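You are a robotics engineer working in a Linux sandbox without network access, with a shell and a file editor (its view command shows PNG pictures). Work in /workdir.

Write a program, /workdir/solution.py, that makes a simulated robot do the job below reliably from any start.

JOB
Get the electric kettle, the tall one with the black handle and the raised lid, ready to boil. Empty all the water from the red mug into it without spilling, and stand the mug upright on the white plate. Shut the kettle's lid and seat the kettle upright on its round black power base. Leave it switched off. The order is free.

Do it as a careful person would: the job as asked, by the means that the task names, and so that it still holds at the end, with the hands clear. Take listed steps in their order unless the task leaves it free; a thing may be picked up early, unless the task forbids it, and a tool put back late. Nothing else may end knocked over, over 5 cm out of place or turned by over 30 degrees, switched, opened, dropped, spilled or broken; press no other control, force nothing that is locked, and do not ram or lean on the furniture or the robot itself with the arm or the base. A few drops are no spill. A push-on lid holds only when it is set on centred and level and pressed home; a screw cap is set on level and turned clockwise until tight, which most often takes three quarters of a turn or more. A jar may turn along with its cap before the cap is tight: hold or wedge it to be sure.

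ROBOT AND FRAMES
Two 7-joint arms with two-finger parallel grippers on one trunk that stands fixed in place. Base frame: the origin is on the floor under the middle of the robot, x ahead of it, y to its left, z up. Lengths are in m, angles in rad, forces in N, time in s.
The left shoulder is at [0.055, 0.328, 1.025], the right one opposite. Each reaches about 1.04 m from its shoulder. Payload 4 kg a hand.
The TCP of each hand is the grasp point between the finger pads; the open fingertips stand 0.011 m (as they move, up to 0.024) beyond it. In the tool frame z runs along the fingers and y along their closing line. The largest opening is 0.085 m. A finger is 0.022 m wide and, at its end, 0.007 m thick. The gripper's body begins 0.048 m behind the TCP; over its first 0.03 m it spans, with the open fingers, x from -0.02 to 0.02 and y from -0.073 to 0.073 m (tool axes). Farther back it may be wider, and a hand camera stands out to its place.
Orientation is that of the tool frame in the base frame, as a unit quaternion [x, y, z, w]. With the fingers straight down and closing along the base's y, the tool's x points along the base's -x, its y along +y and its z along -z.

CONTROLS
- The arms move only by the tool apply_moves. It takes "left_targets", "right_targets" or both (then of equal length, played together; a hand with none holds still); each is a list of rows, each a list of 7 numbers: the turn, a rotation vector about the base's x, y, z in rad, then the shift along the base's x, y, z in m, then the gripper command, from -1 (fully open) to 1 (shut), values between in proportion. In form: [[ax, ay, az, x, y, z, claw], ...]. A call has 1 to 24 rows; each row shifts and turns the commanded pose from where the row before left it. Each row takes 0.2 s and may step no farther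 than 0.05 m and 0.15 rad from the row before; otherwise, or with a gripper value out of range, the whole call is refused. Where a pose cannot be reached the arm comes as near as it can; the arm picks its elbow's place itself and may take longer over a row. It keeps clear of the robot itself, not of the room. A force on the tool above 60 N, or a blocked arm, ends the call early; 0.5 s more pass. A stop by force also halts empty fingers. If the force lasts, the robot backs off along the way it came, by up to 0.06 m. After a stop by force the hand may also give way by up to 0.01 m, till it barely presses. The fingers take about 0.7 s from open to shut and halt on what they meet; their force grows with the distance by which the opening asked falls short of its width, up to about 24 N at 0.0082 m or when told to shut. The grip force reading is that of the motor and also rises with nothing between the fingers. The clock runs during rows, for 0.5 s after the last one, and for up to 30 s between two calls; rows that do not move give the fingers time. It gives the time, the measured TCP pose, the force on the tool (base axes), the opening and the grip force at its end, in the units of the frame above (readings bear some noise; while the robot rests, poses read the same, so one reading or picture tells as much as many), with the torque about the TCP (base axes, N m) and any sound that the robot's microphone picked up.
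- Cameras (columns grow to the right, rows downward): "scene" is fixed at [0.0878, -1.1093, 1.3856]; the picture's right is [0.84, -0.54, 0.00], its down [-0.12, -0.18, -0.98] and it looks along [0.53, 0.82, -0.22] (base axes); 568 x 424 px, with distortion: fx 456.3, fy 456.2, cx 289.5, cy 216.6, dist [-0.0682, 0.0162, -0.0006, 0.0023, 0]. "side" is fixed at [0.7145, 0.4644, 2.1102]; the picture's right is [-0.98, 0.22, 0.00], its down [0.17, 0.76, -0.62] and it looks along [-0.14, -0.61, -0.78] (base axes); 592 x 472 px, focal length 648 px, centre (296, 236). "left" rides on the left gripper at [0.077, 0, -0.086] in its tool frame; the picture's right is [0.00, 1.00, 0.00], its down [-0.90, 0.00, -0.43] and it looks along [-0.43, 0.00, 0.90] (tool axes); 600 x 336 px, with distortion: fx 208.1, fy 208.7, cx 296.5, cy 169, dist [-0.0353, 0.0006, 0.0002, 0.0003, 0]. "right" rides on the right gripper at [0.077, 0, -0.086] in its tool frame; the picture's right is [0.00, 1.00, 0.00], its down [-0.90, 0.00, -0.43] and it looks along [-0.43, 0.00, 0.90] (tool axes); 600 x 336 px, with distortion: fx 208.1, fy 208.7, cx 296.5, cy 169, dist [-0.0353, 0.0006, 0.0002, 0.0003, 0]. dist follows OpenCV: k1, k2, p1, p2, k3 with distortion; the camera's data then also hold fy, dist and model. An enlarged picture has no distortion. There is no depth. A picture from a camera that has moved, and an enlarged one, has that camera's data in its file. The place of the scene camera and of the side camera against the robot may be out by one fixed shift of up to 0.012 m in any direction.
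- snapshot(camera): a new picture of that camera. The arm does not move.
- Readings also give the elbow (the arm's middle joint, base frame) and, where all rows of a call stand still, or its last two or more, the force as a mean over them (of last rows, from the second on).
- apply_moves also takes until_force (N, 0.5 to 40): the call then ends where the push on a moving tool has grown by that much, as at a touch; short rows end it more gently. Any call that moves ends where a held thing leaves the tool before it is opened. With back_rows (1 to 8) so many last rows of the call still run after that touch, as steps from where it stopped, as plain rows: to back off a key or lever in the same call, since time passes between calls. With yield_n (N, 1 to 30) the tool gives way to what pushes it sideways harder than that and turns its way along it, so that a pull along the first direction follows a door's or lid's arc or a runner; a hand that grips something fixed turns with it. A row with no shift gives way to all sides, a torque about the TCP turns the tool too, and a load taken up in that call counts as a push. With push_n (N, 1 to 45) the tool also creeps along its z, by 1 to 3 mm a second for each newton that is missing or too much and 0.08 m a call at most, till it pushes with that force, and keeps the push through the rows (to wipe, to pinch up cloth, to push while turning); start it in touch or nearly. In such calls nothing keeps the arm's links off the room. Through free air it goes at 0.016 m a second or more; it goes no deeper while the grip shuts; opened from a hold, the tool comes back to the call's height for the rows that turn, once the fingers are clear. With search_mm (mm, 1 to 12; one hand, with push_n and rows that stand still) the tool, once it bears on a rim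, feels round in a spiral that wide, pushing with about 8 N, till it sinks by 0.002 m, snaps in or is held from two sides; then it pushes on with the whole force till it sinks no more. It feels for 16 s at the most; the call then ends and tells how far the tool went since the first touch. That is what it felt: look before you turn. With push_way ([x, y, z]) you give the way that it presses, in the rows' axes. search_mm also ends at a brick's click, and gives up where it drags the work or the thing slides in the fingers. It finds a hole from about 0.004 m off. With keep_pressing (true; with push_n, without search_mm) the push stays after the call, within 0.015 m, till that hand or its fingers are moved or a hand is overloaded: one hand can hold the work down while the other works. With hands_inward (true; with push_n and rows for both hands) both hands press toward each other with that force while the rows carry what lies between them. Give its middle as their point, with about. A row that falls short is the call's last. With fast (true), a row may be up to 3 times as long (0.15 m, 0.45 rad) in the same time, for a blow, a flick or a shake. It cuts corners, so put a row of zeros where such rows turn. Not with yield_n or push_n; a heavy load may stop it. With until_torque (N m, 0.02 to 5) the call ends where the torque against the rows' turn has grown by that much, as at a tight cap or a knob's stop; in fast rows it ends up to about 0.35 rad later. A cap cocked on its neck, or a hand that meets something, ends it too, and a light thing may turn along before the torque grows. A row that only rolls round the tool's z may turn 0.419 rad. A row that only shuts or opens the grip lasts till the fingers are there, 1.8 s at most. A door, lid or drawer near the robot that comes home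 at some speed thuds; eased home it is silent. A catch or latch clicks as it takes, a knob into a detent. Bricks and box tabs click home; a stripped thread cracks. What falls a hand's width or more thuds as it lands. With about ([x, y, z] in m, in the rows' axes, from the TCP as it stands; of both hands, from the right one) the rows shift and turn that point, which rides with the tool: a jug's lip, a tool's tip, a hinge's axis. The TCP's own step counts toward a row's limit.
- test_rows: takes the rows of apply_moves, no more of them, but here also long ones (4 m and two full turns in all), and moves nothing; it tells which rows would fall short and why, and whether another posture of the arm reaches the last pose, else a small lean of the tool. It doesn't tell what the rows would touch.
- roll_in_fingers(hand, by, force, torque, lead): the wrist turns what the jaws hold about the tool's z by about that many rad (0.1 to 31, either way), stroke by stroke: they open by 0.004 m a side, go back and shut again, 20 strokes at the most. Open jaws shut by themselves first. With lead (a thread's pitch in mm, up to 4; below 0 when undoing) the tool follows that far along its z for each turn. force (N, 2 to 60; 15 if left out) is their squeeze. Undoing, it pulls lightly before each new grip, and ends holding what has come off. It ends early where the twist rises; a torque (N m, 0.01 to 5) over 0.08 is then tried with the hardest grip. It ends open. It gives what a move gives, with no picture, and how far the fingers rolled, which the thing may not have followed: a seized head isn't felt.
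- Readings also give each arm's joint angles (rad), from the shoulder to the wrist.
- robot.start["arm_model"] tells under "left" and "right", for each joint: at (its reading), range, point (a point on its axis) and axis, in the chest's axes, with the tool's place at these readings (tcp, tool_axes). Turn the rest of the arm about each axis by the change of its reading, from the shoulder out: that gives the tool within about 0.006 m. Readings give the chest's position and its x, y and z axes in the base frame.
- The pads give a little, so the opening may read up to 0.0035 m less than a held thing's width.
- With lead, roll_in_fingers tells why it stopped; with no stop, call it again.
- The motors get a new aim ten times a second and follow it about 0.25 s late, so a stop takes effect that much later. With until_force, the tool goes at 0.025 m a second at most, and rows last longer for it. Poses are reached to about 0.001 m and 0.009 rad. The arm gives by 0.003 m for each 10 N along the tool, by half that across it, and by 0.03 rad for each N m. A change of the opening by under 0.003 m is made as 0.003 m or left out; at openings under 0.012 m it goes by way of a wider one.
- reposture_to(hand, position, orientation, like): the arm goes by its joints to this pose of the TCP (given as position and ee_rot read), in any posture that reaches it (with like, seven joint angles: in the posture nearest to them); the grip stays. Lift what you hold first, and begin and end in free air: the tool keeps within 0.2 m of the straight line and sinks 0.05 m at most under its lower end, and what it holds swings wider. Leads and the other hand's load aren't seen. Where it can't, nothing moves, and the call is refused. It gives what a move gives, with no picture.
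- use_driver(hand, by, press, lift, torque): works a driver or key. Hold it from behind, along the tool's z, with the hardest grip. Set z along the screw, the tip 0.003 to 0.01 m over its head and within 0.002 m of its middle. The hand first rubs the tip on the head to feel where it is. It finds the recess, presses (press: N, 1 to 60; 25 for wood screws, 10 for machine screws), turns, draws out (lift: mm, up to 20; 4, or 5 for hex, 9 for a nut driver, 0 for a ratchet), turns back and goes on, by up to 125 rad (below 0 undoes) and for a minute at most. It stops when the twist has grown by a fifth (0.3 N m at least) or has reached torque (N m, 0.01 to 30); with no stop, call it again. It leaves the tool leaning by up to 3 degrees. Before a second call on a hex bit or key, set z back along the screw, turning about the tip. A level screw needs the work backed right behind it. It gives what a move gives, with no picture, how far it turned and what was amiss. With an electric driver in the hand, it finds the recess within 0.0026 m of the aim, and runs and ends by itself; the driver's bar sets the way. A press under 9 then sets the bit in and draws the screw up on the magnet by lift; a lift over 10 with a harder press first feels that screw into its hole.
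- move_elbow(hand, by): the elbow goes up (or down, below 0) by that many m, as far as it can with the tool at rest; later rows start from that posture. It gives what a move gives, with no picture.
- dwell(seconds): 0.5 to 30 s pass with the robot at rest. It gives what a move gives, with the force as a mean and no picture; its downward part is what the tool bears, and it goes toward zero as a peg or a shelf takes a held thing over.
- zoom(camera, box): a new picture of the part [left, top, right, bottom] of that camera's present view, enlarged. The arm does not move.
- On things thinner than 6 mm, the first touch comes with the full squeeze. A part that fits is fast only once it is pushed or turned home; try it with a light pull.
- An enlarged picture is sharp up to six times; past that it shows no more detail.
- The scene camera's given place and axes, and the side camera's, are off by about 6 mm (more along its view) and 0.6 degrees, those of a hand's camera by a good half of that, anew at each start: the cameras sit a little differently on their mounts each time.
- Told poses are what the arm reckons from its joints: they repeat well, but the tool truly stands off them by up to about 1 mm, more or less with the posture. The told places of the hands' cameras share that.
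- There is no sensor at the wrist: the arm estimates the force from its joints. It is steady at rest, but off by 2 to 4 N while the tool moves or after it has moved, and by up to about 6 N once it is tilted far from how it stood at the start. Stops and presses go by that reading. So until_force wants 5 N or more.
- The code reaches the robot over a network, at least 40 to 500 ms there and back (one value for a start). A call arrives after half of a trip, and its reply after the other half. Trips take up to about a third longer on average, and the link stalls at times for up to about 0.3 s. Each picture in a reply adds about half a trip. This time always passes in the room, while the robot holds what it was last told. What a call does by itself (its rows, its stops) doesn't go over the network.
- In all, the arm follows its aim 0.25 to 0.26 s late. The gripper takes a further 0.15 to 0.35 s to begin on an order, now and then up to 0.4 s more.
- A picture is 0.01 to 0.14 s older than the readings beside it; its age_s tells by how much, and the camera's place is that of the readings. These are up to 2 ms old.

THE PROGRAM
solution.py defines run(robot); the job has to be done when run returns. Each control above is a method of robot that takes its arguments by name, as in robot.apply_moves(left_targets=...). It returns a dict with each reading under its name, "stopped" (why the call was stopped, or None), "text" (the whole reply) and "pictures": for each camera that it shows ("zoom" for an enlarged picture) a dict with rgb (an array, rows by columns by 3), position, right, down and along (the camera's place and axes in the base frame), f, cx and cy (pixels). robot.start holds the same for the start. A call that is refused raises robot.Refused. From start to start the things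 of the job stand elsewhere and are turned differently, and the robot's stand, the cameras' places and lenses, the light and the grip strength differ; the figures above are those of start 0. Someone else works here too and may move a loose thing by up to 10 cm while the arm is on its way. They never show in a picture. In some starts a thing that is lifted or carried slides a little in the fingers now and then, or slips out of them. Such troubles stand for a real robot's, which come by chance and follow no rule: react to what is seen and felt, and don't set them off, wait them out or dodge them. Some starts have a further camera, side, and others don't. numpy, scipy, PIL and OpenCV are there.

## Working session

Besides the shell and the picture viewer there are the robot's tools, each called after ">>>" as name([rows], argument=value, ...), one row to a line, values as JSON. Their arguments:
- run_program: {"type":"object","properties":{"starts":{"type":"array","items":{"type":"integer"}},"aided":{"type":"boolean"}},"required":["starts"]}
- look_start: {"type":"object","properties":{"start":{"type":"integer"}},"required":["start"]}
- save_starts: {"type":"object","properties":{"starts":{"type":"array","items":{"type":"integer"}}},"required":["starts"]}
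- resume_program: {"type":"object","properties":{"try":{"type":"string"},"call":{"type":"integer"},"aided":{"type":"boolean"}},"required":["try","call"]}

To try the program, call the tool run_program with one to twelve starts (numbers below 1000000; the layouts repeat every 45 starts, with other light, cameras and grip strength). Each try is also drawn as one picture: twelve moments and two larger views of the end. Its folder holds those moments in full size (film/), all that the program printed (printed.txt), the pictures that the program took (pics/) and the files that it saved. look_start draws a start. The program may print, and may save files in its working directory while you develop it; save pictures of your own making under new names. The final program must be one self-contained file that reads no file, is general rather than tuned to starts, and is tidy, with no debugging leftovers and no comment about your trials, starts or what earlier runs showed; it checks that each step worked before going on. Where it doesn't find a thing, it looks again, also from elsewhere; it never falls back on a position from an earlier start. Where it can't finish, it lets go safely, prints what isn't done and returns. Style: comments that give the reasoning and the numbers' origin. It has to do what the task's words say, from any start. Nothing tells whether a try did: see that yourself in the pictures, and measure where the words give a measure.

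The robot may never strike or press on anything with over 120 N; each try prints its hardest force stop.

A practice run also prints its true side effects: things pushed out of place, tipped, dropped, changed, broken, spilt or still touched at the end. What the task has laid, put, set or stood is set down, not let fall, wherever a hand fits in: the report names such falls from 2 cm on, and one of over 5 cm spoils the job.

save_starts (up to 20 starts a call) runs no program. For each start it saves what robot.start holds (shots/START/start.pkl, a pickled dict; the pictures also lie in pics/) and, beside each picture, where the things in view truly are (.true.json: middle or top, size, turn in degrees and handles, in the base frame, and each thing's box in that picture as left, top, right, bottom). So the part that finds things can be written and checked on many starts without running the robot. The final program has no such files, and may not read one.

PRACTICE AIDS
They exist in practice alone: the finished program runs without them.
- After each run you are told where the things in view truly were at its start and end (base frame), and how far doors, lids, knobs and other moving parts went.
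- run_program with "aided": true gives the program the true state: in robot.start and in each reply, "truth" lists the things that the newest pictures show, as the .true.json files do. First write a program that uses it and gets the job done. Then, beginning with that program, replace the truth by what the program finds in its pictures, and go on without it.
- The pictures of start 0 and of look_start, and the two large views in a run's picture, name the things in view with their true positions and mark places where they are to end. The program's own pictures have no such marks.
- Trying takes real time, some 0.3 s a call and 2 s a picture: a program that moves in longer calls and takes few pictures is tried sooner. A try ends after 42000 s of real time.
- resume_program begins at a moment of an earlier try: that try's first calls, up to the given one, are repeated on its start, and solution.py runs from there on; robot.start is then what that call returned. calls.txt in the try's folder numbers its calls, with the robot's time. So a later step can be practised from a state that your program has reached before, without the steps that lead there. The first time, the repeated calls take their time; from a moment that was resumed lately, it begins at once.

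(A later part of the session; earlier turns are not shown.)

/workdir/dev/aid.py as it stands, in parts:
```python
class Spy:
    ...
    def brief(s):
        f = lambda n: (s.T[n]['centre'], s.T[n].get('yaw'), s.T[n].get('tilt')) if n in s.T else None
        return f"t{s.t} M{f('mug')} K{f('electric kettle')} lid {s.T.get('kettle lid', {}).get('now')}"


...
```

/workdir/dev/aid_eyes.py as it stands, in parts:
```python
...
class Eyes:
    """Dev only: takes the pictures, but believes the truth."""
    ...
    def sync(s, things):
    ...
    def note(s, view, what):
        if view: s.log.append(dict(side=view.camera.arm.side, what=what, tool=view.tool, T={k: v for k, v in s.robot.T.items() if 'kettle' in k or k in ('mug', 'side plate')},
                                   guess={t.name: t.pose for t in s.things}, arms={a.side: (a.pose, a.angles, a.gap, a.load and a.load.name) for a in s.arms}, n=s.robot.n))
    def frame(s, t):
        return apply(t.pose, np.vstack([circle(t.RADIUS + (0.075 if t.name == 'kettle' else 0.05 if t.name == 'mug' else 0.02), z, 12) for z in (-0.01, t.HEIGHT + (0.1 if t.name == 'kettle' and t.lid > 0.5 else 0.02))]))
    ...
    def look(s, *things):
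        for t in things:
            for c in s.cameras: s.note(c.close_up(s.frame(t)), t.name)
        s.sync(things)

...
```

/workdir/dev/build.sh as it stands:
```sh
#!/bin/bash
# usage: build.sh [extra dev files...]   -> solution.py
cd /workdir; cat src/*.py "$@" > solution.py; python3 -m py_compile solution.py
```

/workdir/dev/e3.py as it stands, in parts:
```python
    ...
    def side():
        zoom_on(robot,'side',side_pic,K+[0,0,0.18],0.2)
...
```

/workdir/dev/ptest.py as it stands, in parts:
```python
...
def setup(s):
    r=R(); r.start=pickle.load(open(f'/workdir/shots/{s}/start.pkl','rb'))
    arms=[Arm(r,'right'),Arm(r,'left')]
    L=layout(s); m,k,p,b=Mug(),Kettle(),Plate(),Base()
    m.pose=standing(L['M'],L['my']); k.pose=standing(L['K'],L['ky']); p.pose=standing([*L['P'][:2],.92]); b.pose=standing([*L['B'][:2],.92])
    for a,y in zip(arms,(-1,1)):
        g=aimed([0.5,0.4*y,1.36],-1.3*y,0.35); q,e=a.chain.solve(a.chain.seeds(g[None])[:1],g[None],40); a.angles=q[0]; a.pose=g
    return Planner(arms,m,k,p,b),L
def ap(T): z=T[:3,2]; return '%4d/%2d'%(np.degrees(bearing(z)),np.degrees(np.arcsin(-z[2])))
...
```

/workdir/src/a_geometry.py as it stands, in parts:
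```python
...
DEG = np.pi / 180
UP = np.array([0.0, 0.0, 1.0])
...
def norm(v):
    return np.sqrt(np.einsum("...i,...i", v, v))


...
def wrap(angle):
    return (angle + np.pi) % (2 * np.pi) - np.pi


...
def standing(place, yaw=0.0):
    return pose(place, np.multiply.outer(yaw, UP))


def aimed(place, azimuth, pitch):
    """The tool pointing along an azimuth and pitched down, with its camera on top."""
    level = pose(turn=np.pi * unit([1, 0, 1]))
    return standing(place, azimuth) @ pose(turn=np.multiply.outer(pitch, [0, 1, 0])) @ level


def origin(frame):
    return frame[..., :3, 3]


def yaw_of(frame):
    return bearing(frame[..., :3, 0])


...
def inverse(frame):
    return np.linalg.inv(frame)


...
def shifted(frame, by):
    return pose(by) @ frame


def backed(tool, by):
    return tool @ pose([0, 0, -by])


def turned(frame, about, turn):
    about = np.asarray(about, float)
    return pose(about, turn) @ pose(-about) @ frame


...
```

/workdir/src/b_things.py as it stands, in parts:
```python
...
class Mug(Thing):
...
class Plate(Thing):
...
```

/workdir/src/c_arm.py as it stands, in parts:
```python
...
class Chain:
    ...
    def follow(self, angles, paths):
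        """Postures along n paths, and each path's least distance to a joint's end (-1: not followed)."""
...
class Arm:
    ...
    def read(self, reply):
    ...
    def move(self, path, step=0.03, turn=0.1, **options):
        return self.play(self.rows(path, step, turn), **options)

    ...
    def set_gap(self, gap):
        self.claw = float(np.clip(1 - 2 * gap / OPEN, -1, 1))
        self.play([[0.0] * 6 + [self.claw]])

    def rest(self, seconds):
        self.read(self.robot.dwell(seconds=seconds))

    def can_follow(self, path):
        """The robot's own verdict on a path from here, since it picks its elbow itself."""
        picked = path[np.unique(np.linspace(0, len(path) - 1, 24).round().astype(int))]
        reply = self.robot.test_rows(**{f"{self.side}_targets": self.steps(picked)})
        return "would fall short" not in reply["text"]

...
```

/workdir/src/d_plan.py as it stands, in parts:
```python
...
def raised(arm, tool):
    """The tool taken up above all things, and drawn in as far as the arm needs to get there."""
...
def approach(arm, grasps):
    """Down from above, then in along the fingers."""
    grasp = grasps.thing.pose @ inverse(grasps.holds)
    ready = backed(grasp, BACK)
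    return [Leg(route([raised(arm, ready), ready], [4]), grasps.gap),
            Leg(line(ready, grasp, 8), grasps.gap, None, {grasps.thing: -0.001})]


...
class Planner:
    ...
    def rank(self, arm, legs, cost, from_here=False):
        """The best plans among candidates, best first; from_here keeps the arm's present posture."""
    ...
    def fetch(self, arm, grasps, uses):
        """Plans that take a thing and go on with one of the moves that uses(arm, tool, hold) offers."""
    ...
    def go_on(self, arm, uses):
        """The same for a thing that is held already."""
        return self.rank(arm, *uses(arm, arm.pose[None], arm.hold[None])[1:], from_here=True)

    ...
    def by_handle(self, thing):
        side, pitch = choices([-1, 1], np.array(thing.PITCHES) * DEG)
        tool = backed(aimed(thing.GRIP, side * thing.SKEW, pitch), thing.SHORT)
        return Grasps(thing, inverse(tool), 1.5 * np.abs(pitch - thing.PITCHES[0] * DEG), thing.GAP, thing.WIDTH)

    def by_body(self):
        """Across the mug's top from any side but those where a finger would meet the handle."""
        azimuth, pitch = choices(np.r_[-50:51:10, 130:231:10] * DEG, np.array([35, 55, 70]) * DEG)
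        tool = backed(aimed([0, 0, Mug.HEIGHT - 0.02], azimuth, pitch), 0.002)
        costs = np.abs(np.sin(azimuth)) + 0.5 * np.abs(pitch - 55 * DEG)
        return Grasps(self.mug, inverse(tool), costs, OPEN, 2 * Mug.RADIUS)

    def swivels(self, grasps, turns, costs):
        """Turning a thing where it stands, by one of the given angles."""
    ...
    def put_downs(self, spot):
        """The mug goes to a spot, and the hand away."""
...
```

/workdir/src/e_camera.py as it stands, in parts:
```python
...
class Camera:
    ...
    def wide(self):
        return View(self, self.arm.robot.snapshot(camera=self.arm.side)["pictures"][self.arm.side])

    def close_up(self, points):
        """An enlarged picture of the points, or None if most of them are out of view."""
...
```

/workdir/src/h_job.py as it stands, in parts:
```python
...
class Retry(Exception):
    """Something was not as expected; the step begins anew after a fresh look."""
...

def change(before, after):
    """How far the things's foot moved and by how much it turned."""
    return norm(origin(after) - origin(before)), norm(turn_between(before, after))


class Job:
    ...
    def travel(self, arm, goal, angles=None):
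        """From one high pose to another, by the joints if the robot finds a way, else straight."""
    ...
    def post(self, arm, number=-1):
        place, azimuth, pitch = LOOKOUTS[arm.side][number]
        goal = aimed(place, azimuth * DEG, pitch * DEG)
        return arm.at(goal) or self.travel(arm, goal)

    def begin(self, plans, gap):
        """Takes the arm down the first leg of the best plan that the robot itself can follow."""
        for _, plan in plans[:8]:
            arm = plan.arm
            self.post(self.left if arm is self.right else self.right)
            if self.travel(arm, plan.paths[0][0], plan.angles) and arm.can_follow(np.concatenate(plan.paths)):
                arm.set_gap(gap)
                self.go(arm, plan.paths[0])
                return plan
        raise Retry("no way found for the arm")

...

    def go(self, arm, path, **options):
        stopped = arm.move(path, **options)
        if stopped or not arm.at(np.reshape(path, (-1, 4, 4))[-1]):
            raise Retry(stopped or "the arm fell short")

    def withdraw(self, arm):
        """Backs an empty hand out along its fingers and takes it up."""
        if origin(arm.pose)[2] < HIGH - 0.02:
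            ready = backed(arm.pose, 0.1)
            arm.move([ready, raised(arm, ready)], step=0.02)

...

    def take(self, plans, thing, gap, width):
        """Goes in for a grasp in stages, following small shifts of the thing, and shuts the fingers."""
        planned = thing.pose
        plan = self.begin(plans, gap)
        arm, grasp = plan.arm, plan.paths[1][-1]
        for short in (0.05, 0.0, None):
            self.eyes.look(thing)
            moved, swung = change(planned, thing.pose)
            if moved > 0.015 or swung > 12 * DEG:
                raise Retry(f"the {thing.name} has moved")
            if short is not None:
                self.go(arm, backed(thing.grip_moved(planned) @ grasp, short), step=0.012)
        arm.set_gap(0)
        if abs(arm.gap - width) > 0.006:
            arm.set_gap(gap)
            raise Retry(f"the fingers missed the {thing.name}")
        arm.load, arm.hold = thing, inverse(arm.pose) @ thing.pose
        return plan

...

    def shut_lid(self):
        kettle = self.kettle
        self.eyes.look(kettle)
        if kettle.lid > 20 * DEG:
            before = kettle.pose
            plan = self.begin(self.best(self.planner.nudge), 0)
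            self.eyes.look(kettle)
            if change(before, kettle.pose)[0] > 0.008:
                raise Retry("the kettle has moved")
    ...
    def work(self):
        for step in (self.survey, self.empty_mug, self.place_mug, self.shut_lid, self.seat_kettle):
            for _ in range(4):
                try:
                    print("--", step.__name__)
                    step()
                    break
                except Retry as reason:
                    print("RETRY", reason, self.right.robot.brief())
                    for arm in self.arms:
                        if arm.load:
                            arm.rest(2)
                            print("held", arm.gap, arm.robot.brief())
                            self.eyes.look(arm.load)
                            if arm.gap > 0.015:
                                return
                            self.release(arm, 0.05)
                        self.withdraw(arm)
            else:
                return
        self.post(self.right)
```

```bash
cd /workdir && cat > dev/g2.py <<'E'
import sys; sys.path.insert(0,'/workdir/dev')
from ptest import *
# cost map of pours over mug yaw and kettle yaw
for s in eval(sys.argv[1]):
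    P,L=setup(s); r,l=P.arms; g=P.by_handle(P.mug); print('layout',s,L['M'][:2],L['K'][:2])
    print('my:',[ (y,[('%.1f'%f[0].cost if f else '-') for a in (r,l) for f in [P.rank(a,approach(a,g),g.costs)]]) for y in range(-180,180,20) if not setattr(P.mug,'pose',standing(L['M'],y*DEG))])
    for my in (-60,-30,160,180):
        P.mug.pose=standing(L['M'],my*DEG); row=[]
        for ky in range(-180,180,30):
            P.kettle.pose=standing(L['K'],ky*DEG); f=P.fetch(r,g,P.pours); row.append('%d:%s'%(ky,'%.1f'%f[0].cost if f else '-'))
        print('  ',my,' '.join(row),flush=True)
E
time python3 dev/g2.py "[0,4,8,15,22]"
```

```text
layout 0 [ 0.50716792 -0.27437132] [ 0.65558981 -0.0843115 ]
my: [(-180, ['0.9', '0.0']), (-160, ['1.2', '0.0']), (-140, ['1.4', '0.1']), (-120, ['-', '0.9']), (-100, ['-', '-']), (-80, ['2.9', '-']), (-60, ['0.5', '-']), (-40, ['0.4', '-']), (-20, ['1.9', '-']), (0, ['3.5', '-']), (20, ['-', '-']), (40, ['-', '-']), (60, ['-', '-']), (80, ['0.8', '0.0']), (100, ['-', '0.4']), (120, ['-', '-']), (140, ['-', '-']), (160, ['1.3', '-'])]
   -60 -180:5.6 -150:- -120:- -90:- -60:- -30:- 0:6.8 30:2.0 60:1.1 90:1.1 120:1.1 150:1.7
   -30 -180:5.1 -150:- -120:- -90:- -60:- -30:- 0:7.4 30:2.6 60:1.9 90:1.7 120:1.8 150:2.4
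   160 -180:- -150:- -120:- -90:4.1 -60:2.6 -30:2.7 0:2.4 30:3.2 60:- 90:- 120:- 150:-
   180 -180:4.5 -150:- -120:- -90:3.2 -60:2.1 -30:1.8 0:1.8 30:3.1 60:3.3 90:3.3 120:3.9 150:4.1
layout 4 [ 0.57001396 -0.23110408] [ 0.55414637 -0.05854974]
my: [(-180, ['0.7', '-']), (-160, ['2.1', '2.7']), (-140, ['0.6', '0.3']), (-120, ['2.1', '0.5']), (-100, ['-', '2.1']), (-80, ['2.4', '-']), (-60, ['0.3', '-']), (-40, ['0.0', '-']), (-20, ['1.3', '-']), (0, ['5.5', '-']), (20, ['-', '-']), (40, ['-', '-']), (60, ['-', '-']), (80, ['-', '-']), (100, ['-', '-']), (120, ['-', '2.3']), (140, ['2.6', '-']), (160, ['0.6', '-'])]
   -60 -180:2.3 -150:5.7 -120:- -90:- -60:- -30:- 0:6.9 30:2.6 60:1.3 90:0.9 120:1.1 150:1.7
   -30 -180:1.9 -150:4.9 -120:- -90:- -60:- -30:- 0:6.8 30:2.7 60:1.7 90:1.5 120:1.6 150:1.8
   160 -180:- -150:- -120:- -90:- -60:- -30:3.3 0:1.7 30:2.2 60:4.4 90:- 120:- 150:-
   180 -180:- -150:- -120:- -90:- -60:- -30:2.6 0:1.9 30:2.0 60:3.3 90:- 120:- 150:-
layout 8 [ 0.47111975 -0.45828652] [ 0.48510274 -0.25635321]
my: [(-180, ['-', '-']), (-160, ['-', '1.1']), (-140, ['-', '3.0']), (-120, ['-', '-']), (-100, ['-', '-']), (-80, ['0.6', '-']), (-60, ['1.1', '-']), (-40, ['2.4', '-']), (-20, ['4.0', '-']), (0, ['-', '-']), (20, ['-', '-']), (40, ['-', '-']), (60, ['-', '-']), (80, ['-', '-']), (100, ['-', '-']), (120, ['-', '-']), (140, ['3.4', '-']), (160, ['2.7', '-'])]
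   -60 -180:4.4 -150:8.4 -120:- -90:- -60:- -30:8.7 0:3.8 30:3.0 60:2.6 90:2.7 120:2.8 150:2.9
   -30 -180:5.9 -150:8.7 -120:- -90:- -60:- -30:9.7 0:4.7 30:4.5 60:4.4 90:4.3 120:4.6 150:4.6
   160 -180:- -150:- -120:- -90:- -60:7.4 -30:4.0 0:3.7 30:4.0 60:7.2 90:- 120:- 150:-
   180 -180:- -150:- -120:- -90:- -60:- -30:- 0:- 30:- 60:- 90:- 120:- 150:-
layout 15 [ 0.444 -0.246] [ 0.62070525 -0.01864411]
my: [(-180, ['1.6', '0.3']), (-160, ['2.6', '0.3']), (-140, ['4.1', '0.3']), (-120, ['-', '-']), (-100, ['-', '-']), (-80, ['-', '-']), (-60, ['2.0', '-']), (-40, ['1.1', '-']), (-20, ['3.7', '-']), (0, ['5.9', '-']), (20, ['3.8', '0.6']), (40, ['1.4', '0.5']), (60, ['0.8', '0.3']), (80, ['1.0', '0.3']), (100, ['-', '-']), (120, ['-', '-']), (140, ['-', '-']), (160, ['-', '0.0'])]
   -60 -180:7.4 -150:- -120:- -90:- -60:- -30:- 0:9.3 30:4.7 60:2.6 90:2.6 120:2.8 150:3.3
   -30 -180:5.3 -150:- -120:- -90:- -60:- -30:- 0:10.1 30:4.6 60:3.0 90:2.9 120:3.3 150:3.9
   160 -180:- -150:- -120:- -90:- -60:- -30:- 0:- 30:- 60:- 90:- 120:- 150:-
   180 -180:- -150:- -120:- -90:3.4 -60:2.7 -30:2.3 0:2.2 30:3.6 60:6.8 90:- 120:- 150:-
layout 22 [ 0.66504968 -0.1745848 ] [0.63638638 0.02459001]
my: [(-180, ['0.9', '-']), (-160, ['1.6', '0.7']), (-140, ['0.5', '0.5']), (-120, ['0.8', '0.9']), (-100, ['1.9', '2.3']), (-80, ['1.1', '-']), (-60, ['0.4', '-']), (-40, ['0.4', '-']), (-20, ['4.4', '-']), (0, ['-', '-']), (20, ['-', '-']), (40, ['-', '-']), (60, ['-', '-']), (80, ['-', '-']), (100, ['0.9', '0.7']), (120, ['1.2', '1.3']), (140, ['0.8', '-']), (160, ['0.3', '-'])]
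   -60 -180:2.0 -150:- -120:- -90:- -60:- -30:- 0:- 30:2.9 60:0.9 90:0.9 120:0.9 150:0.9
   -30 -180:5.5 -150:- -120:- -90:- -60:- -30:- 0:- 30:4.2 60:2.8 90:2.8 120:3.1 150:4.0
   160 -180:- -150:- -120:- -90:- -60:- -30:1.6 0:0.9 30:1.7 60:5.6 90:- 120:- 150:-
   180 -180:- -150:- -120:- -90:- -60:- -30:2.6 0:1.5 30:2.7 60:- 90:- 120:- 150:-
real	5m47.594s
user	7m33.836s
sys	0m3.486s
```

```bash
cd /workdir && cat runs/018_start2/out.txt | cut -c1-260 | head -70; ls -la --time-style=full-iso runs/018_start2 | head -20
```

```text
-- survey
-- empty_mug
carry 0.0772 None t102.2 M([0.544, -0.176, 0.982], -28.0, 0) K([0.538, 0.02, 1.031], 153.0, 0) lid 81.9
carry 0.0772 None t115.9 M([0.576, -0.038, 1.3], 30.0, 0) K([0.538, 0.02, 1.031], 153.0, 0) lid 81.9
MUG SLID [ 0.0004 -0.0002 -0.0077] 0 0.15127101196508802
carry 0.0772 None t125.8 M([0.576, -0.072, 1.282], 18.0, 55) K([0.538, 0.02, 1.031], 153.0, 0) lid 81.9
carry 0.0772 None t134.2 M([0.577, -0.053, 1.305], -14.0, 110) K([0.538, 0.02, 1.031], 153.0, 0) lid 81.9
carry 0.0772 None t145.6 M([0.574, -0.099, 1.3], 30.0, 0) K([0.538, 0.02, 1.031], 153.0, 0) lid 81.9
-- place_mug
carry 0.0772 None t161.6 M([0.57, -0.488, 0.998], -70.0, 0) K([0.538, 0.02, 1.031], 153.0, 0) lid 81.9
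-- shut_lid
touch [ 0.0002077  -0.00070851  0.00032153] [0.3 0.5 2.4] t206.6 M([0.57, -0.489, 0.974], -70.0, 0) K([0.538, 0.02, 1.031], 152.0, 0) lid 2.9
press [ 7.07697557e-04 -4.08509665e-04  2.15329568e-05] [0.2 0.3 5.2] t207.7 M([0.57, -0.489, 0.974], -70.0, 0) K([0.538, 0.02, 1.031], 152.0, 0) lid 2.6
press [ 0.0007077  -0.00060851 -0.00037847] [0.5 0.2 8.7] t208.8 M([0.57, -0.489, 0.974], -70.0, 0) K([0.538, 0.02, 1.031], 152.0, 0) lid 2.4
press [ 0.0007077  -0.00070851 -0.00077847] [ 0.7  0.4 11.8] t210.0 M([0.57, -0.489, 0.974], -70.0, 0) K([0.538, 0.02, 1.031], 152.0, 0) lid 2.1
press [ 0.0007077  -0.00090851 -0.00107847] [ 1.9  0.  14.2] t211.2 M([0.57, -0.489, 0.974], -70.0, 0) K([0.538, 0.02, 1.031], 152.0, 0) lid 2.0
   [119] > heard: click
press [ 0.0015077  -0.00120851 -0.00367847] [ 2.6 -1.  15.4] t212.3 M([0.57, -0.489, 0.974], -70.0, 0) K([0.538, 0.02, 1.031], 152.0, 0) lid -0.0
-- seat_kettle
carry 0.0312 None t242.9 M([0.57, -0.489, 0.974], -70.0, 0) K([0.524, 0.026, 1.044], 151.0, 9) lid -0.0
carry 0.0359 None t246.3 M([0.57, -0.489, 0.974], -70.0, 0) K([0.496, 0.03, 1.044], 149.0, 10) lid -0.0
carry 0.0395 None t251.7 M([0.57, -0.489, 0.974], -70.0, 0) K([0.47, 0.028, 1.042], 147.0, 8) lid -0.0
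carry 0.0416 None t269.5 M([0.57, -0.489, 0.974], -70.0, 0) K([0.686, -0.585, 1.067], 70.0, 8) lid -0.0
carry 0.0416 None t274.0 M([0.57, -0.489, 0.974], -70.0, 0) K([0.678, -0.583, 1.068], 64.0, 4) lid -0.0
carry 0.0416 None t278.3 M([0.57, -0.489, 0.974], -70.0, 0) K([0.687, -0.588, 1.061], 61.0, 2) lid -0.0
down [  1.7   0.2 -10.1] t282.5 M([0.57, -0.489, 0.974], -70.0, 0) K([0.686, -0.587, 1.049], 61.0, 3) lid -0.0 [ 0.68   -0.615   0.9195]
seated [-0.0132  0.0043  0.0201] t290.1 M([0.57, -0.489, 0.974], -70.0, 0) K([0.686, -0.586, 1.049], 61.0, 3) lid -0.0
total 1756
drwxr-xr-x  4 agent agent    4096 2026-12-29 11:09:01.425685503 +0000 .
drwxr-xr-x 24 agent agent    4096 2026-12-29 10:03:57.885860806 +0000 ..
-rw-r--r--  1 agent agent    3322 1970-01-01 00:00:00.000000000 +0000 calls.txt
drwxr-xr-x  2 agent agent    4096 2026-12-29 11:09:01.401685504 +0000 film
-rw-r--r--  1 agent agent 1564128 1970-01-01 00:00:00.000000000 +0000 film.png
-rw-r--r--  1 agent agent  143121 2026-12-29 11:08:01.913738220 +0000 log.pkl
-rw-r--r--  1 agent agent    2516 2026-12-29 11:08:01.913738220 +0000 out.txt
drwxr-xr-x  2 agent agent   12288 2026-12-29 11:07:42.945139454 +0000 pics
-rw-r--r--  1 agent agent       0 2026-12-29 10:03:53.850995668 +0000 printed.txt
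-rw-r--r--  1 agent agent   54249 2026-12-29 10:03:53.551450828 +0000 solution.py
```

```bash
cd /workdir && cat runs/018_start1/out.txt | cut -c1-300 | head -30; cat runs/017_start0/out.txt runs/017_start0/printed.txt | cut -c1-300 | head -40;  cat runs/016_start0/printed.txt | cut -c1-300 | head -40
```

```text
-- survey
-- empty_mug
carry 0.0792 None t96.9 M([0.47, -0.202, 0.978], -165.0, 2) K([0.538, -0.034, 1.031], -167.0, 0) lid 81.9
   [62] > stopped in row 8 (right hand): the held thing left the tool; the commanded pose is now the measured one
carry 0.068 stopped in row 8 (right hand): the held thing left the tool; the commanded pose is now the measured one t100.9 M([0.498, -0.265, 0.971], -159.0, 70) K([0.538, -0.034, 1.031], -167.0, 0) lid 81.9
RETRY stopped in row 8 (right hand): the held thing left the tool; the commanded pose is now the measured one t100.9 M([0.498, -0.265, 0.971], -159.0, 70) K([0.538, -0.034, 1.031], -167.0, 0) lid 81.9
held 0.0 t103.7 M([0.498, -0.265, 0.971], -159.0, 70) K([0.538, -0.034, 1.031], -167.0, 0) lid 81.9
MUG SLID [ 0.0281 -0.0618 -0.1117] 70 0.7977231329206207
-- empty_mug
Traceback (most recent call last):
  File "solution.py", line 1145, in run
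    try: job.work()
         ~~~~~~~~^^
  File "solution.py", line 1052, in work
    step()
    ~~~~^^
  File "solution.py", line 921, in empty_mug
    self.eyes.look(self.mug, self.kettle)
    ~~~~~~~~~~~~~~^^^^^^^^^^^^^^^^^^^^^^^
  File "solution.py", line 1139, in look
    s.sync(things)
    ~~~~~~^^^^^^^^
  File "solution.py", line 1118, in sync
    if t.name == 'mug' and not arm and (s.robot.T['mug']['tilt'] > 30 or new[2, 3] < 0.85): raise Failed('mug down')
                                                                                            ^^^^^^^^^^^^^^^^^^^^^^^^
<run_path>.Failed: mug down
[ 0.5071 -0.2759  1.0264] 0.078 23.6 [ 0.4 -1.7 -3.1] None t86.0 M([0.498, -0.258, 1.008], 126.0, 0) K([0.6
[ 0.5067 -0.2765  1.0285] 0.078 24.2 [ 0.7 -1.2 -3.9] None t86.9 M([0.497, -0.259, 1.011], 126.0, 0) K([0.6
[ 0.5069 -0.2762  1.0298] 0.078 24.1 [ 0.8 -1.6 -4. ] None t87.8 M([0.497, -0.259, 1.012], 126.0, 0) K([0.6
[ 0.5068 -0.276   1.0323] 0.078 24.1 [ 0.9  0.  -3.8] None t88.7 M([0.497, -0.259, 1.015], 126.0, 0) K([0.6
[ 0.507  -0.2758  1.0337] 0.078 23.5 [ 0.3 -0.9 -4. ] None t89.6 M([0.497, -0.258, 1.016], 126.0, 0) K([0.6
[ 0.5071 -0.2756  1.0358] 0.078 23.8 [ 1.9 -2.  -4.6] None t90.5 M([0.497, -0.258, 1.018], 126.0, 0) K([0.6
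[ 0.5066 -0.2762  1.0382] 0.078 23.7 [ 1.  -1.3 -3.5] None t91.4 M([0.497, -0.259, 1.02], 126.0, 0) K([0.62
[ 0.5068 -0.2761  1.04  ] 0.078 23.4 [ 1.4 -1.4 -4.7] None t92.3 M([0.497, -0.259, 1.022], 126.0, 0) K([0.6
[ 0.5067 -0.2759  1.0416] 0.078 24.3 [ 1.5 -1.1 -4.7] None t93.3 M([0.497, -0.258, 1.024], 126.0, 0) K([0.6
   [11] > stopped in row 1 (right hand): the held thing left the tool; the commanded pose is now the measured one
[ 0.5069 -0.276   1.0443] 0.0677 0.0 [ 1.  -0.8  1.4] stopped in row 1 (right hand): the held  t94.6 M([0.479, -0.257, 0.973], 120.0, 21) K([0.
t94.6 M([0.48, -0.263, 0.974], 119.0, 21) K([0.629, -0.089, 1.031], -170.0, 0) lid 81.9
t96.6 M([0.511, -0.258, 0.967], 117.0, 0) K([0.629, -0.089, 1.031], -170.0, 0) lid 81.9
[ 0.507 -0.276  1.015] 0.078 [ 0.6 -2.3 -3.7] None t85.0 M([0.497, -0.258, 0.997], 126.0, 0) K([0.629, -0.089, 
[ 0.506 -0.276  1.03 ] 0.078 [ 0.1 -1.8 -3.8] None t86.0 M([0.497, -0.259, 1.013], 126.0, 0) K([0.629, -0.089, 
   [3] > stopped in row 1 (right hand): the held thing left the tool; the commanded pose is now the measured one
[ 0.507 -0.276  1.045] 0.0677 [ 2.3 -0.5  1.3] stopped in row 1 (right hand): the held  t87.4 M([0.412, -0.346, 0.901], 10.0, 100) K([0.629, -0.089,
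   [4] > heard: crash
t89.1 M([8.04, -46.497, -59.984], -169.0, 68) K([0.629, -0.089, 1.031], -170.0, 0) lid 81.9cat: runs/017_start0/out.txt: No such file or directory
```

```bash
cd /workdir && python3 - <<'E'
s=open('src/h_job.py').read()
a=s.index('    def begin(self, plans, gap):'); b=s.index('    def go(self, arm, path, **options):')
s=s[:a]+'''    def begin(self, plans):
        """Takes the arm down the first leg of the best plan that the robot itself can follow."""
        for plan in plans[:8]:
            arm = plan.arm
            self.post(self.left if arm is self.right else self.right)
            if self.travel(arm, plan.paths[0][0], plan.angles) and arm.can_follow(np.concatenate(plan.paths)):
                arm.set_gap(plan.gap)
                self.go(arm, plan.paths[0])
                return plan
        raise Retry("no way found for the arm")

    def confirm(self, plans):
        """The best plan from the arm's present posture that the robot itself can follow."""
        for plan in plans[:12]:
            if plan.arm.can_follow(np.concatenate(plan.paths)):
                return plan
        raise Retry("no way found for the arm to go on")

'''+s[b:]
a=s.index('    def take(self, plans, thing, gap, width):'); b=s.index('    def shut_lid(self):')
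s=s[:a]+'''    def take(self, plans, grasps):
        """Goes in for a grasp in stages, following small shifts of the thing, and shuts the fingers."""
        thing, planned = grasps.thing, grasps.thing.pose
        plan = self.begin(plans)
        arm, grip = plan.arm, inverse(planned) @ plan.paths[1][-1]
        for short in (0.045, 0.0):
            self.eyes.look(thing)
            moved, swung = change(planned, thing.pose)
            if moved > 0.015 or swung > 12 * DEG:
                raise Retry(f"the {thing.name} has moved")
            self.go(arm, backed(thing.pose @ grip, short), step=0.012)
        arm.set_gap(0)
        print("gripped", arm.gap, arm.force, arm.robot.brief())
        if abs(arm.gap - grasps.width) > 0.007:
            arm.set_gap(grasps.gap)
            raise Retry(f"the fingers missed the {thing.name}")
        arm.load, arm.hold = thing, inverse(arm.pose) @ thing.pose
        return plan

    def carry(self, arm, path, **options):
        stopped = arm.move(path, **{"step": 0.015, "turn": 0.06, **options})
        print("carry", arm.gap, arm.force, stopped, arm.robot.brief())
        if stopped:
            raise Retry(stopped)

    def lower(self, arm, force):
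        arm.move(shifted(arm.pose, -0.035 * UP), step=0.003, until_force=force)

    def release(self, arm, gap):
        arm.load = None
        arm.set_gap(gap)

    def swivel(self, grasps, yaw, slack):
        """Turns a thing on the spot toward a yaw, as far as one grasp allows."""
        thing, turns = grasps.thing, np.r_[-180:-15:10, 20:181:10] * DEG
        left_over = np.maximum(np.abs(wrap(yaw_of(thing.pose) + turns - yaw)) - slack, 0)
        uses = self.planner.swivels(grasps, turns, 3 * left_over + 0.2 * np.abs(turns))
        plans = sorted((plan for arm in self.arms for plan in self.planner.fetch(arm, grasps, uses)),
                       key=lambda plan: plan.cost)
        plan = self.take(plans, grasps)
        arm = plan.arm
        self.carry(arm, plan.paths[2] @ inverse(plan.paths[1][-1]) @ arm.pose)
        self.release(arm, grasps.gap)
        self.withdraw(arm)

    # The steps

    def pour_plans(self, mug_yaw=None, kettle_yaw=None):
        """The plans for the pour, if need be as they would be with the two things turned."""
        before = self.mug.pose, self.kettle.pose
        for thing, yaw in ((self.mug, mug_yaw), (self.kettle, kettle_yaw)):
            if yaw is not None:
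                thing.pose = standing(thing.place, yaw)
        plans = self.planner.fetch(self.right, self.planner.by_handle(self.mug), self.planner.pours)
        self.mug.pose, self.kettle.pose = before
        return plans

    def empty_mug(self):
        arm, mug, kettle = self.right, self.mug, self.kettle
        self.eyes.look(mug, kettle)
        best = (np.inf,)
        for effort, mug_yaw, kettle_yaw in TURNINGS:
            plans = self.pour_plans(mug_yaw, kettle_yaw) if best[0] > effort + 1 else []
            if plans and plans[0].cost + effort < best[0]:
                best = plans[0].cost + effort, plans, mug_yaw, kettle_yaw
        cost, plans, mug_yaw, kettle_yaw = best
        print("pour plan", cost, mug_yaw, kettle_yaw)
        if kettle_yaw is not None:
            self.swivel(self.planner.by_handle(kettle), kettle_yaw, 20 * DEG)
            raise Retry("the kettle had to be turned first")
        if mug_yaw is not None:
            self.swivel(self.planner.by_body(), mug_yaw, 0)
            raise Retry("the mug had to be turned first")
        self.take(plans, self.planner.by_handle(mug))
        self.carry(arm, shifted(arm.pose, 0.015 * UP), step=0.005)
        self.eyes.look(mug, kettle)
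        plan = self.confirm(self.planner.go_on(arm, self.planner.pours))
        self.carry(arm, plan.paths[0])
        self.eyes.look(mug)
        self.carry(arm, plan.paths[1])
        self.eyes.look(mug, kettle)
        self.carry(arm, plan.paths[2][:4], turn=0.04)
        self.eyes.look(mug)
        self.carry(arm, plan.paths[2][4:], turn=0.04)
        arm.rest(2)
        self.eyes.look(mug)
        self.emptied = True
        self.carry(arm, np.concatenate([plan.paths[2][::-1], plan.paths[1][:-4:-1]]), turn=0.1)

    def place_mug(self):
        arm, mug, plate = self.right, self.mug, self.plate
        for _ in range(3):
            self.eyes.look(mug, plate)
            plan = self.confirm(self.planner.go_on(arm, self.planner.put_downs(plate.place + Plate.FLOOR * UP)))
            self.carry(arm, np.concatenate([plan.paths[0], [shifted(plan.paths[1][-1], 0.025 * UP)]]))
            self.eyes.look(mug, plate)
            if norm((mug.place - plate.place)[:2]) < 0.01:
                break
        self.lower(arm, 6)
        print("down", arm.gap, arm.force, arm.robot.brief())
        self.release(arm, Mug.GAP)
        self.withdraw(arm)
        self.eyes.look(mug, plate)
        print("placed", arm.robot.brief())

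'''+s[b:]
s=s.replace('''

def change(before''','''
# Ways to get ready for the pour: their effort, and the yaws to which the mug and the kettle are turned.
TURNINGS = [(0, None, None), (1.5, -50 * DEG, None), (1.5, 180 * DEG, None), (2.5, None, 110 * DEG),
            (4, -50 * DEG, 110 * DEG)]


def change(before''')
s=s.replace("for step in (self.survey, self.empty_mug, self.place_mug, self.shut_lid, self.seat_kettle):\n            for _ in range(4):","for step in self.steps():\n            for _ in range(6):")
s=s.replace("if arm.gap > 0.015:","if arm.gap > 0.005:")
s+='''
    def steps(self):
        return self.survey, self.empty_mug, self.place_mug
'''
open('src/h_job.py','w').write(s)
s=open('src/d_plan.py').read()
s=s.replace("np.array([35, 55, 70]) * DEG)\n        tool = backed(aimed([0, 0, Mug.HEIGHT - 0.02]","np.array([40, 55, 70, 85]) * DEG)\n        tool = backed(aimed([0, 0, Mug.HEIGHT - 0.02]")
open('src/d_plan.py','w').write(s)
E
cat > dev/g3.py <<'E'
import sys; sys.path.insert(0,'/workdir/dev')
from ptest import *
def sw(P,grasps,yaw,slack):
    thing, turns = grasps.thing, np.r_[-180:-15:10, 20:181:10] * DEG
    left_over = np.maximum(np.abs(wrap(yaw_of(thing.pose) + turns - yaw)) - slack, 0)
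    uses = P.swivels(grasps, turns, 3 * left_over + 0.2 * np.abs(turns))
    plans = sorted((plan for arm in P.arms for plan in P.fetch(arm, grasps, uses)), key=lambda plan: plan.cost)
    if not plans: return None,'NONE'
    p=plans[0]; new=p.paths[2][-1]@inverse(p.paths[1][-1])@thing.pose
    return new,'%s %.1f %s>%s yaw %d'%(p.arm.side[0],p.cost,ap(p.paths[1][-1]),ap(p.paths[2][-1]),yaw_of(new)/DEG)
for s in eval(sys.argv[1]):
    P,L=setup(s); t=time.time(); out='%2d my%5d ky%5d'%(s,np.degrees(L['my']),np.degrees(L['ky']))
    for thing,g,yaw,slack in ((P.kettle,P.by_handle(P.kettle),110*DEG,20*DEG),(P.mug,P.by_body(),-50*DEG,0)):
        out+=' || '
        for k in range(3):
            if abs(wrap(yaw_of(thing.pose)-yaw))<slack+15*DEG: break
            new,txt=sw(P,g,yaw,slack); out+=' ['+txt+']'
            if new is None: break
            thing.pose=new
    print(out,'%.0fs'%(time.time()-t),flush=True)
E
export OMP_NUM_THREADS=1 OPENBLAS_NUM_THREADS=1; (python3 dev/g3.py "range(0,22)" > v/o1.txt &  python3 dev/g3.py "range(22,45)" > v/o2.txt; wait); cat v/o1.txt v/o2.txt
```

```text
 0 my  126 ky -170 ||  [r 1.1   95/40>  35/40 yaw 130] ||  [l 7.1  -14/54> -84/54 yaw 56] [r 1.6   55/54> -44/54 yaw -43] 12s
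 1 my -165 ky -167 ||  [r 1.4   98/39>  38/39 yaw 133] ||  [r 2.4  -25/54>  84/54 yaw -54] 6s
 2 my  -28 ky  153 ||  [r 0.7   58/49>  28/49 yaw 122] ||  [l 0.6   -8/54> -28/54 yaw -48] 5s
 3 my  -20 ky  162 ||  [r 0.4   67/39>  27/39 yaw 121] ||  [l 0.1  -20/54> -50/54 yaw -49] 6s
 4 my  -84 ky   23 ||  [l 2.4  -71/49>  -1/49 yaw 93] ||  [r 1.7   45/40>  75/40 yaw -54] 4s
 5 my  -86 ky   80 ||  ||  [r 1.7   43/39>  73/39 yaw -56] 3s
 6 my   -6 ky   20 ||  [l 2.6  -74/49>  -4/49 yaw 90] ||  [l 1.1  -16/54> -56/54 yaw -46] 5s
 7 my -141 ky   73 ||  [l 0.4  -21/39>  -1/39 yaw 93] ||  [r 5.6  -11/55>  48/55 yaw -81] [l 0.9  -81/40> -51/40 yaw -51] 9s
 8 my -138 ky    5 ||  [l 4.5  -89/40>  -9/39 yaw 84] ||  [r 5.5   -8/55>  41/55 yaw -87] [r 2.2  -38/69>   1/69 yaw -47] 11s
 9 my    3 ky -105 ||  [l 3.8  -11/49> -91/49 yaw 175] [r 0.7   80/39>  40/39 yaw 135] ||  [l 0.8  -17/39> -67/39 yaw -46] 5s
10 my   25 ky   14 ||  [l 4.2  -80/49>   0/49 yaw 94] ||  [l 1.3    4/39> -65/39 yaw -45] 5s
11 my -122 ky  113 ||  ||  [l 1.1  -82/55> -12/54 yaw -51] 6s
12 my   14 ky  159 ||  [r 0.5   64/39>  34/39 yaw 129] ||  [l 0.9   -5/39> -65/39 yaw -44] 5s
13 my  -95 ky  -94 ||  [l 4.2    0/39> -70/39 yaw -164] [r 1.6  101/39>  41/39 yaw 136] ||  [l 1.4  -55/55> -15/55 yaw -55] 7s
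14 my  147 ky  159 ||  [r 0.7   64/49>  34/49 yaw 129] ||  [r 3.7  -53/54>  76/54 yaw -83] [l 0.9  -53/54> -23/54 yaw -53] 12s
15 my   90 ky  123 ||  ||  [r 3.3   69/54> -60/54 yaw -40] 5s
16 my  108 ky  124 ||  ||  [r 4.1   77/55> -52/55 yaw -22] [l 0.9  -22/39> -42/39 yaw -41] 10s
17 my  -62 ky  140 ||  ||  0s
18 my   49 ky    9 ||  [l 6.7  -85/39>   4/39 yaw 98] ||  [r 1.1   48/54> -51/54 yaw -51] 3s
19 my   -5 ky  -45 ||  [r 6.0   48/29>  78/29 yaw -15] [r 7.3   78/29>  58/29 yaw -35] [r 6.0   58/29>  78/29 yaw -15] ||  [l 1.1  -15/40> -55/40 yaw -45] 6s
20 my   70 ky   -7 ||  [r 7.1   86/39>  66/39 yaw -27] [r 5.7   66/29>  86/29 yaw -7] [r 7.1   86/39>  66/39 yaw -27] ||  [r 1.6   59/54> -60/54 yaw -49] 4s
21 my  175 ky  -83 ||  [l 3.9   10/49> -89/49 yaw 177] [r 0.5   82/39>  32/39 yaw 127] ||  [r 3.9  -35/55>  64/55 yaw -85] [l 0.7  -75/40> -45/40 yaw -55] 9s
22 my   78 ky   78 ||  ||  [r 2.5   77/40> -22/40 yaw -22] [r 0.9   17/55> -12/55 yaw -52] 2s
23 my  129 ky -107 ||  [l 3.7  -13/49> -93/49 yaw 173] [r 0.5   78/39>  28/39 yaw 123] ||  [l 9.3  -31/40> -71/40 yaw 88] [r 2.7   58/54> -71/54 yaw -41] 8s
24 my  103 ky   29 ||  [l 2.1  -65/49>   4/49 yaw 99] ||  [r 3.7   82/54> -67/54 yaw -47] 6s
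25 my   88 ky  -88 ||  [l 5.9    5/49> -44/49 yaw -138] [l 6.4  -44/40> -24/39 yaw -117] [l 5.7  -24/49> -44/49 yaw -138] ||  [l 6.8  -42/54> -82/54 yaw 48] [r 7.9   -2/54>  17/54 yaw 67] [r 6.9   17/54>  -2/54 yaw 48] 5s
26 my   42 ky  -87 ||  [l 4.4    6/39> -73/39 yaw -167] [r 1.0   98/39>  38/39 yaw 133] ||  [r 1.4   51/54> -38/54 yaw -47] 5s
27 my  102 ky  172 ||  [r 0.5   77/39>  37/39 yaw 132] ||  [l 6.2  -28/54> -88/54 yaw 42] [r 1.5   51/54> -38/54 yaw -48] 11s
28 my   20 ky   74 ||  [l 0.4  -20/39>   0/39 yaw 94] ||  [r 0.7   49/54> -20/54 yaw -50] 4s
29 my   65 ky  -16 ||  [r 7.6   77/19>  57/19 yaw -35] [r 6.2   57/19>  77/19 yaw -15] [r 7.6   77/19>  57/19 yaw -35] ||  [r 2.1   54/54> -45/54 yaw -35] [l 1.0  -35/40> -55/39 yaw -54] 9s
30 my  -99 ky  -10 ||  [r 9.0   83/29> -46/29 yaw -140] [l 3.5  -46/39> -76/39 yaw -169] [r 0.5   95/39>  35/39 yaw 130] ||  [r 1.5   30/40>  70/40 yaw -59] 3s
31 my  -14 ky  -96 ||  [l 4.2   -2/49> -82/49 yaw -176] [r 0.2   89/39>  29/39 yaw 124] ||  [l 0.5  -14/54> -54/54 yaw -53] 5s
32 my  -90 ky -174 ||  [r 1.4   91/39>  31/39 yaw 126] ||  [r 2.5   59/40>  79/39 yaw -70] [r 1.7   59/39>  79/39 yaw -49] 5s
33 my   50 ky -173 ||  [r 0.6   92/40>  32/40 yaw 127] ||  [r 1.8   79/54> -20/54 yaw -49] 5s
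34 my  -16 ky  138 ||  ||  [l 0.4  -16/40> -46/40 yaw -45] 3s
35 my   34 ky   88 ||  ||  [r 1.3   43/54> -36/54 yaw -45] 4s
36 my  131 ky -119 ||  [l 4.0  -26/49> -76/49 yaw -169] [r 0.5   95/39>  35/39 yaw 130] ||  [r 4.4  -49/40>  70/40 yaw -109] [r 1.9   20/40>  70/40 yaw -59] 5s
37 my   94 ky   96 ||  ||  [NONE] 0s
38 my -174 ky -101 ||  [l 3.7   -7/49> -87/49 yaw 179] [r 0.5   84/39>  34/39 yaw 129] ||  [r 3.7  -34/54>  65/54 yaw -73] [l 0.3  -74/54> -54/54 yaw -53] 11s
39 my  -90 ky  -90 ||  [l 6.5    3/39> -26/39 yaw -119] [r 7.3  -26/49>  73/49 yaw -19] [r 7.0   73/20>  93/20 yaw 0] ||  [l 1.3  -60/54> -20/54 yaw -49] 7s
40 my  -82 ky  -24 ||  [r 7.2   69/29> -30/29 yaw -124] [l 3.8  -30/49> -80/49 yaw -174] [r 0.5   91/40>  31/39 yaw 126] ||  [l 1.6  -32/54>  -2/54 yaw -52] 4s
41 my   19 ky -180 ||  [r 0.2   85/39>  35/39 yaw 130] ||  [r 0.8   48/54> -21/54 yaw -50] 4s
42 my -162 ky   39 ||  [l 1.5  -55/49>   4/49 yaw 98] ||  [r 3.6  -32/55>  57/55 yaw -72] [l 1.4  -62/54> -42/54 yaw -52] 11s
43 my    8 ky  166 ||  [r 0.4   71/39>  31/39 yaw 126] ||  [r 0.9   37/54> -22/54 yaw -51] 5s
44 my  -90 ky   47 ||  [l 1.1  -47/49>   2/49 yaw 97] ||  [l 0.7  -60/54> -20/54 yaw -49] 5s
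```

```bash
cd /workdir && cat > dev/quick.py <<'E'

def _survey(self):
    for arm in self.arms:
        arm.move(raised(arm, turned(arm.pose, origin(arm.pose), [0, -25 * DEG, 0])))
    self.post(self.left)
Job.survey = _survey
def _look(s, *things):
    t = things[0]; c = s.cameras[1]
    s.note(c.close_up(np.vstack([s.frame(t) for t in things])) or c.wide(), t.name)
    s.sync(things)
Eyes.look = _look
E
dev/build.sh dev/aid.py dev/aid_eyes.py dev/quick.py
```

```text
(no output)
```

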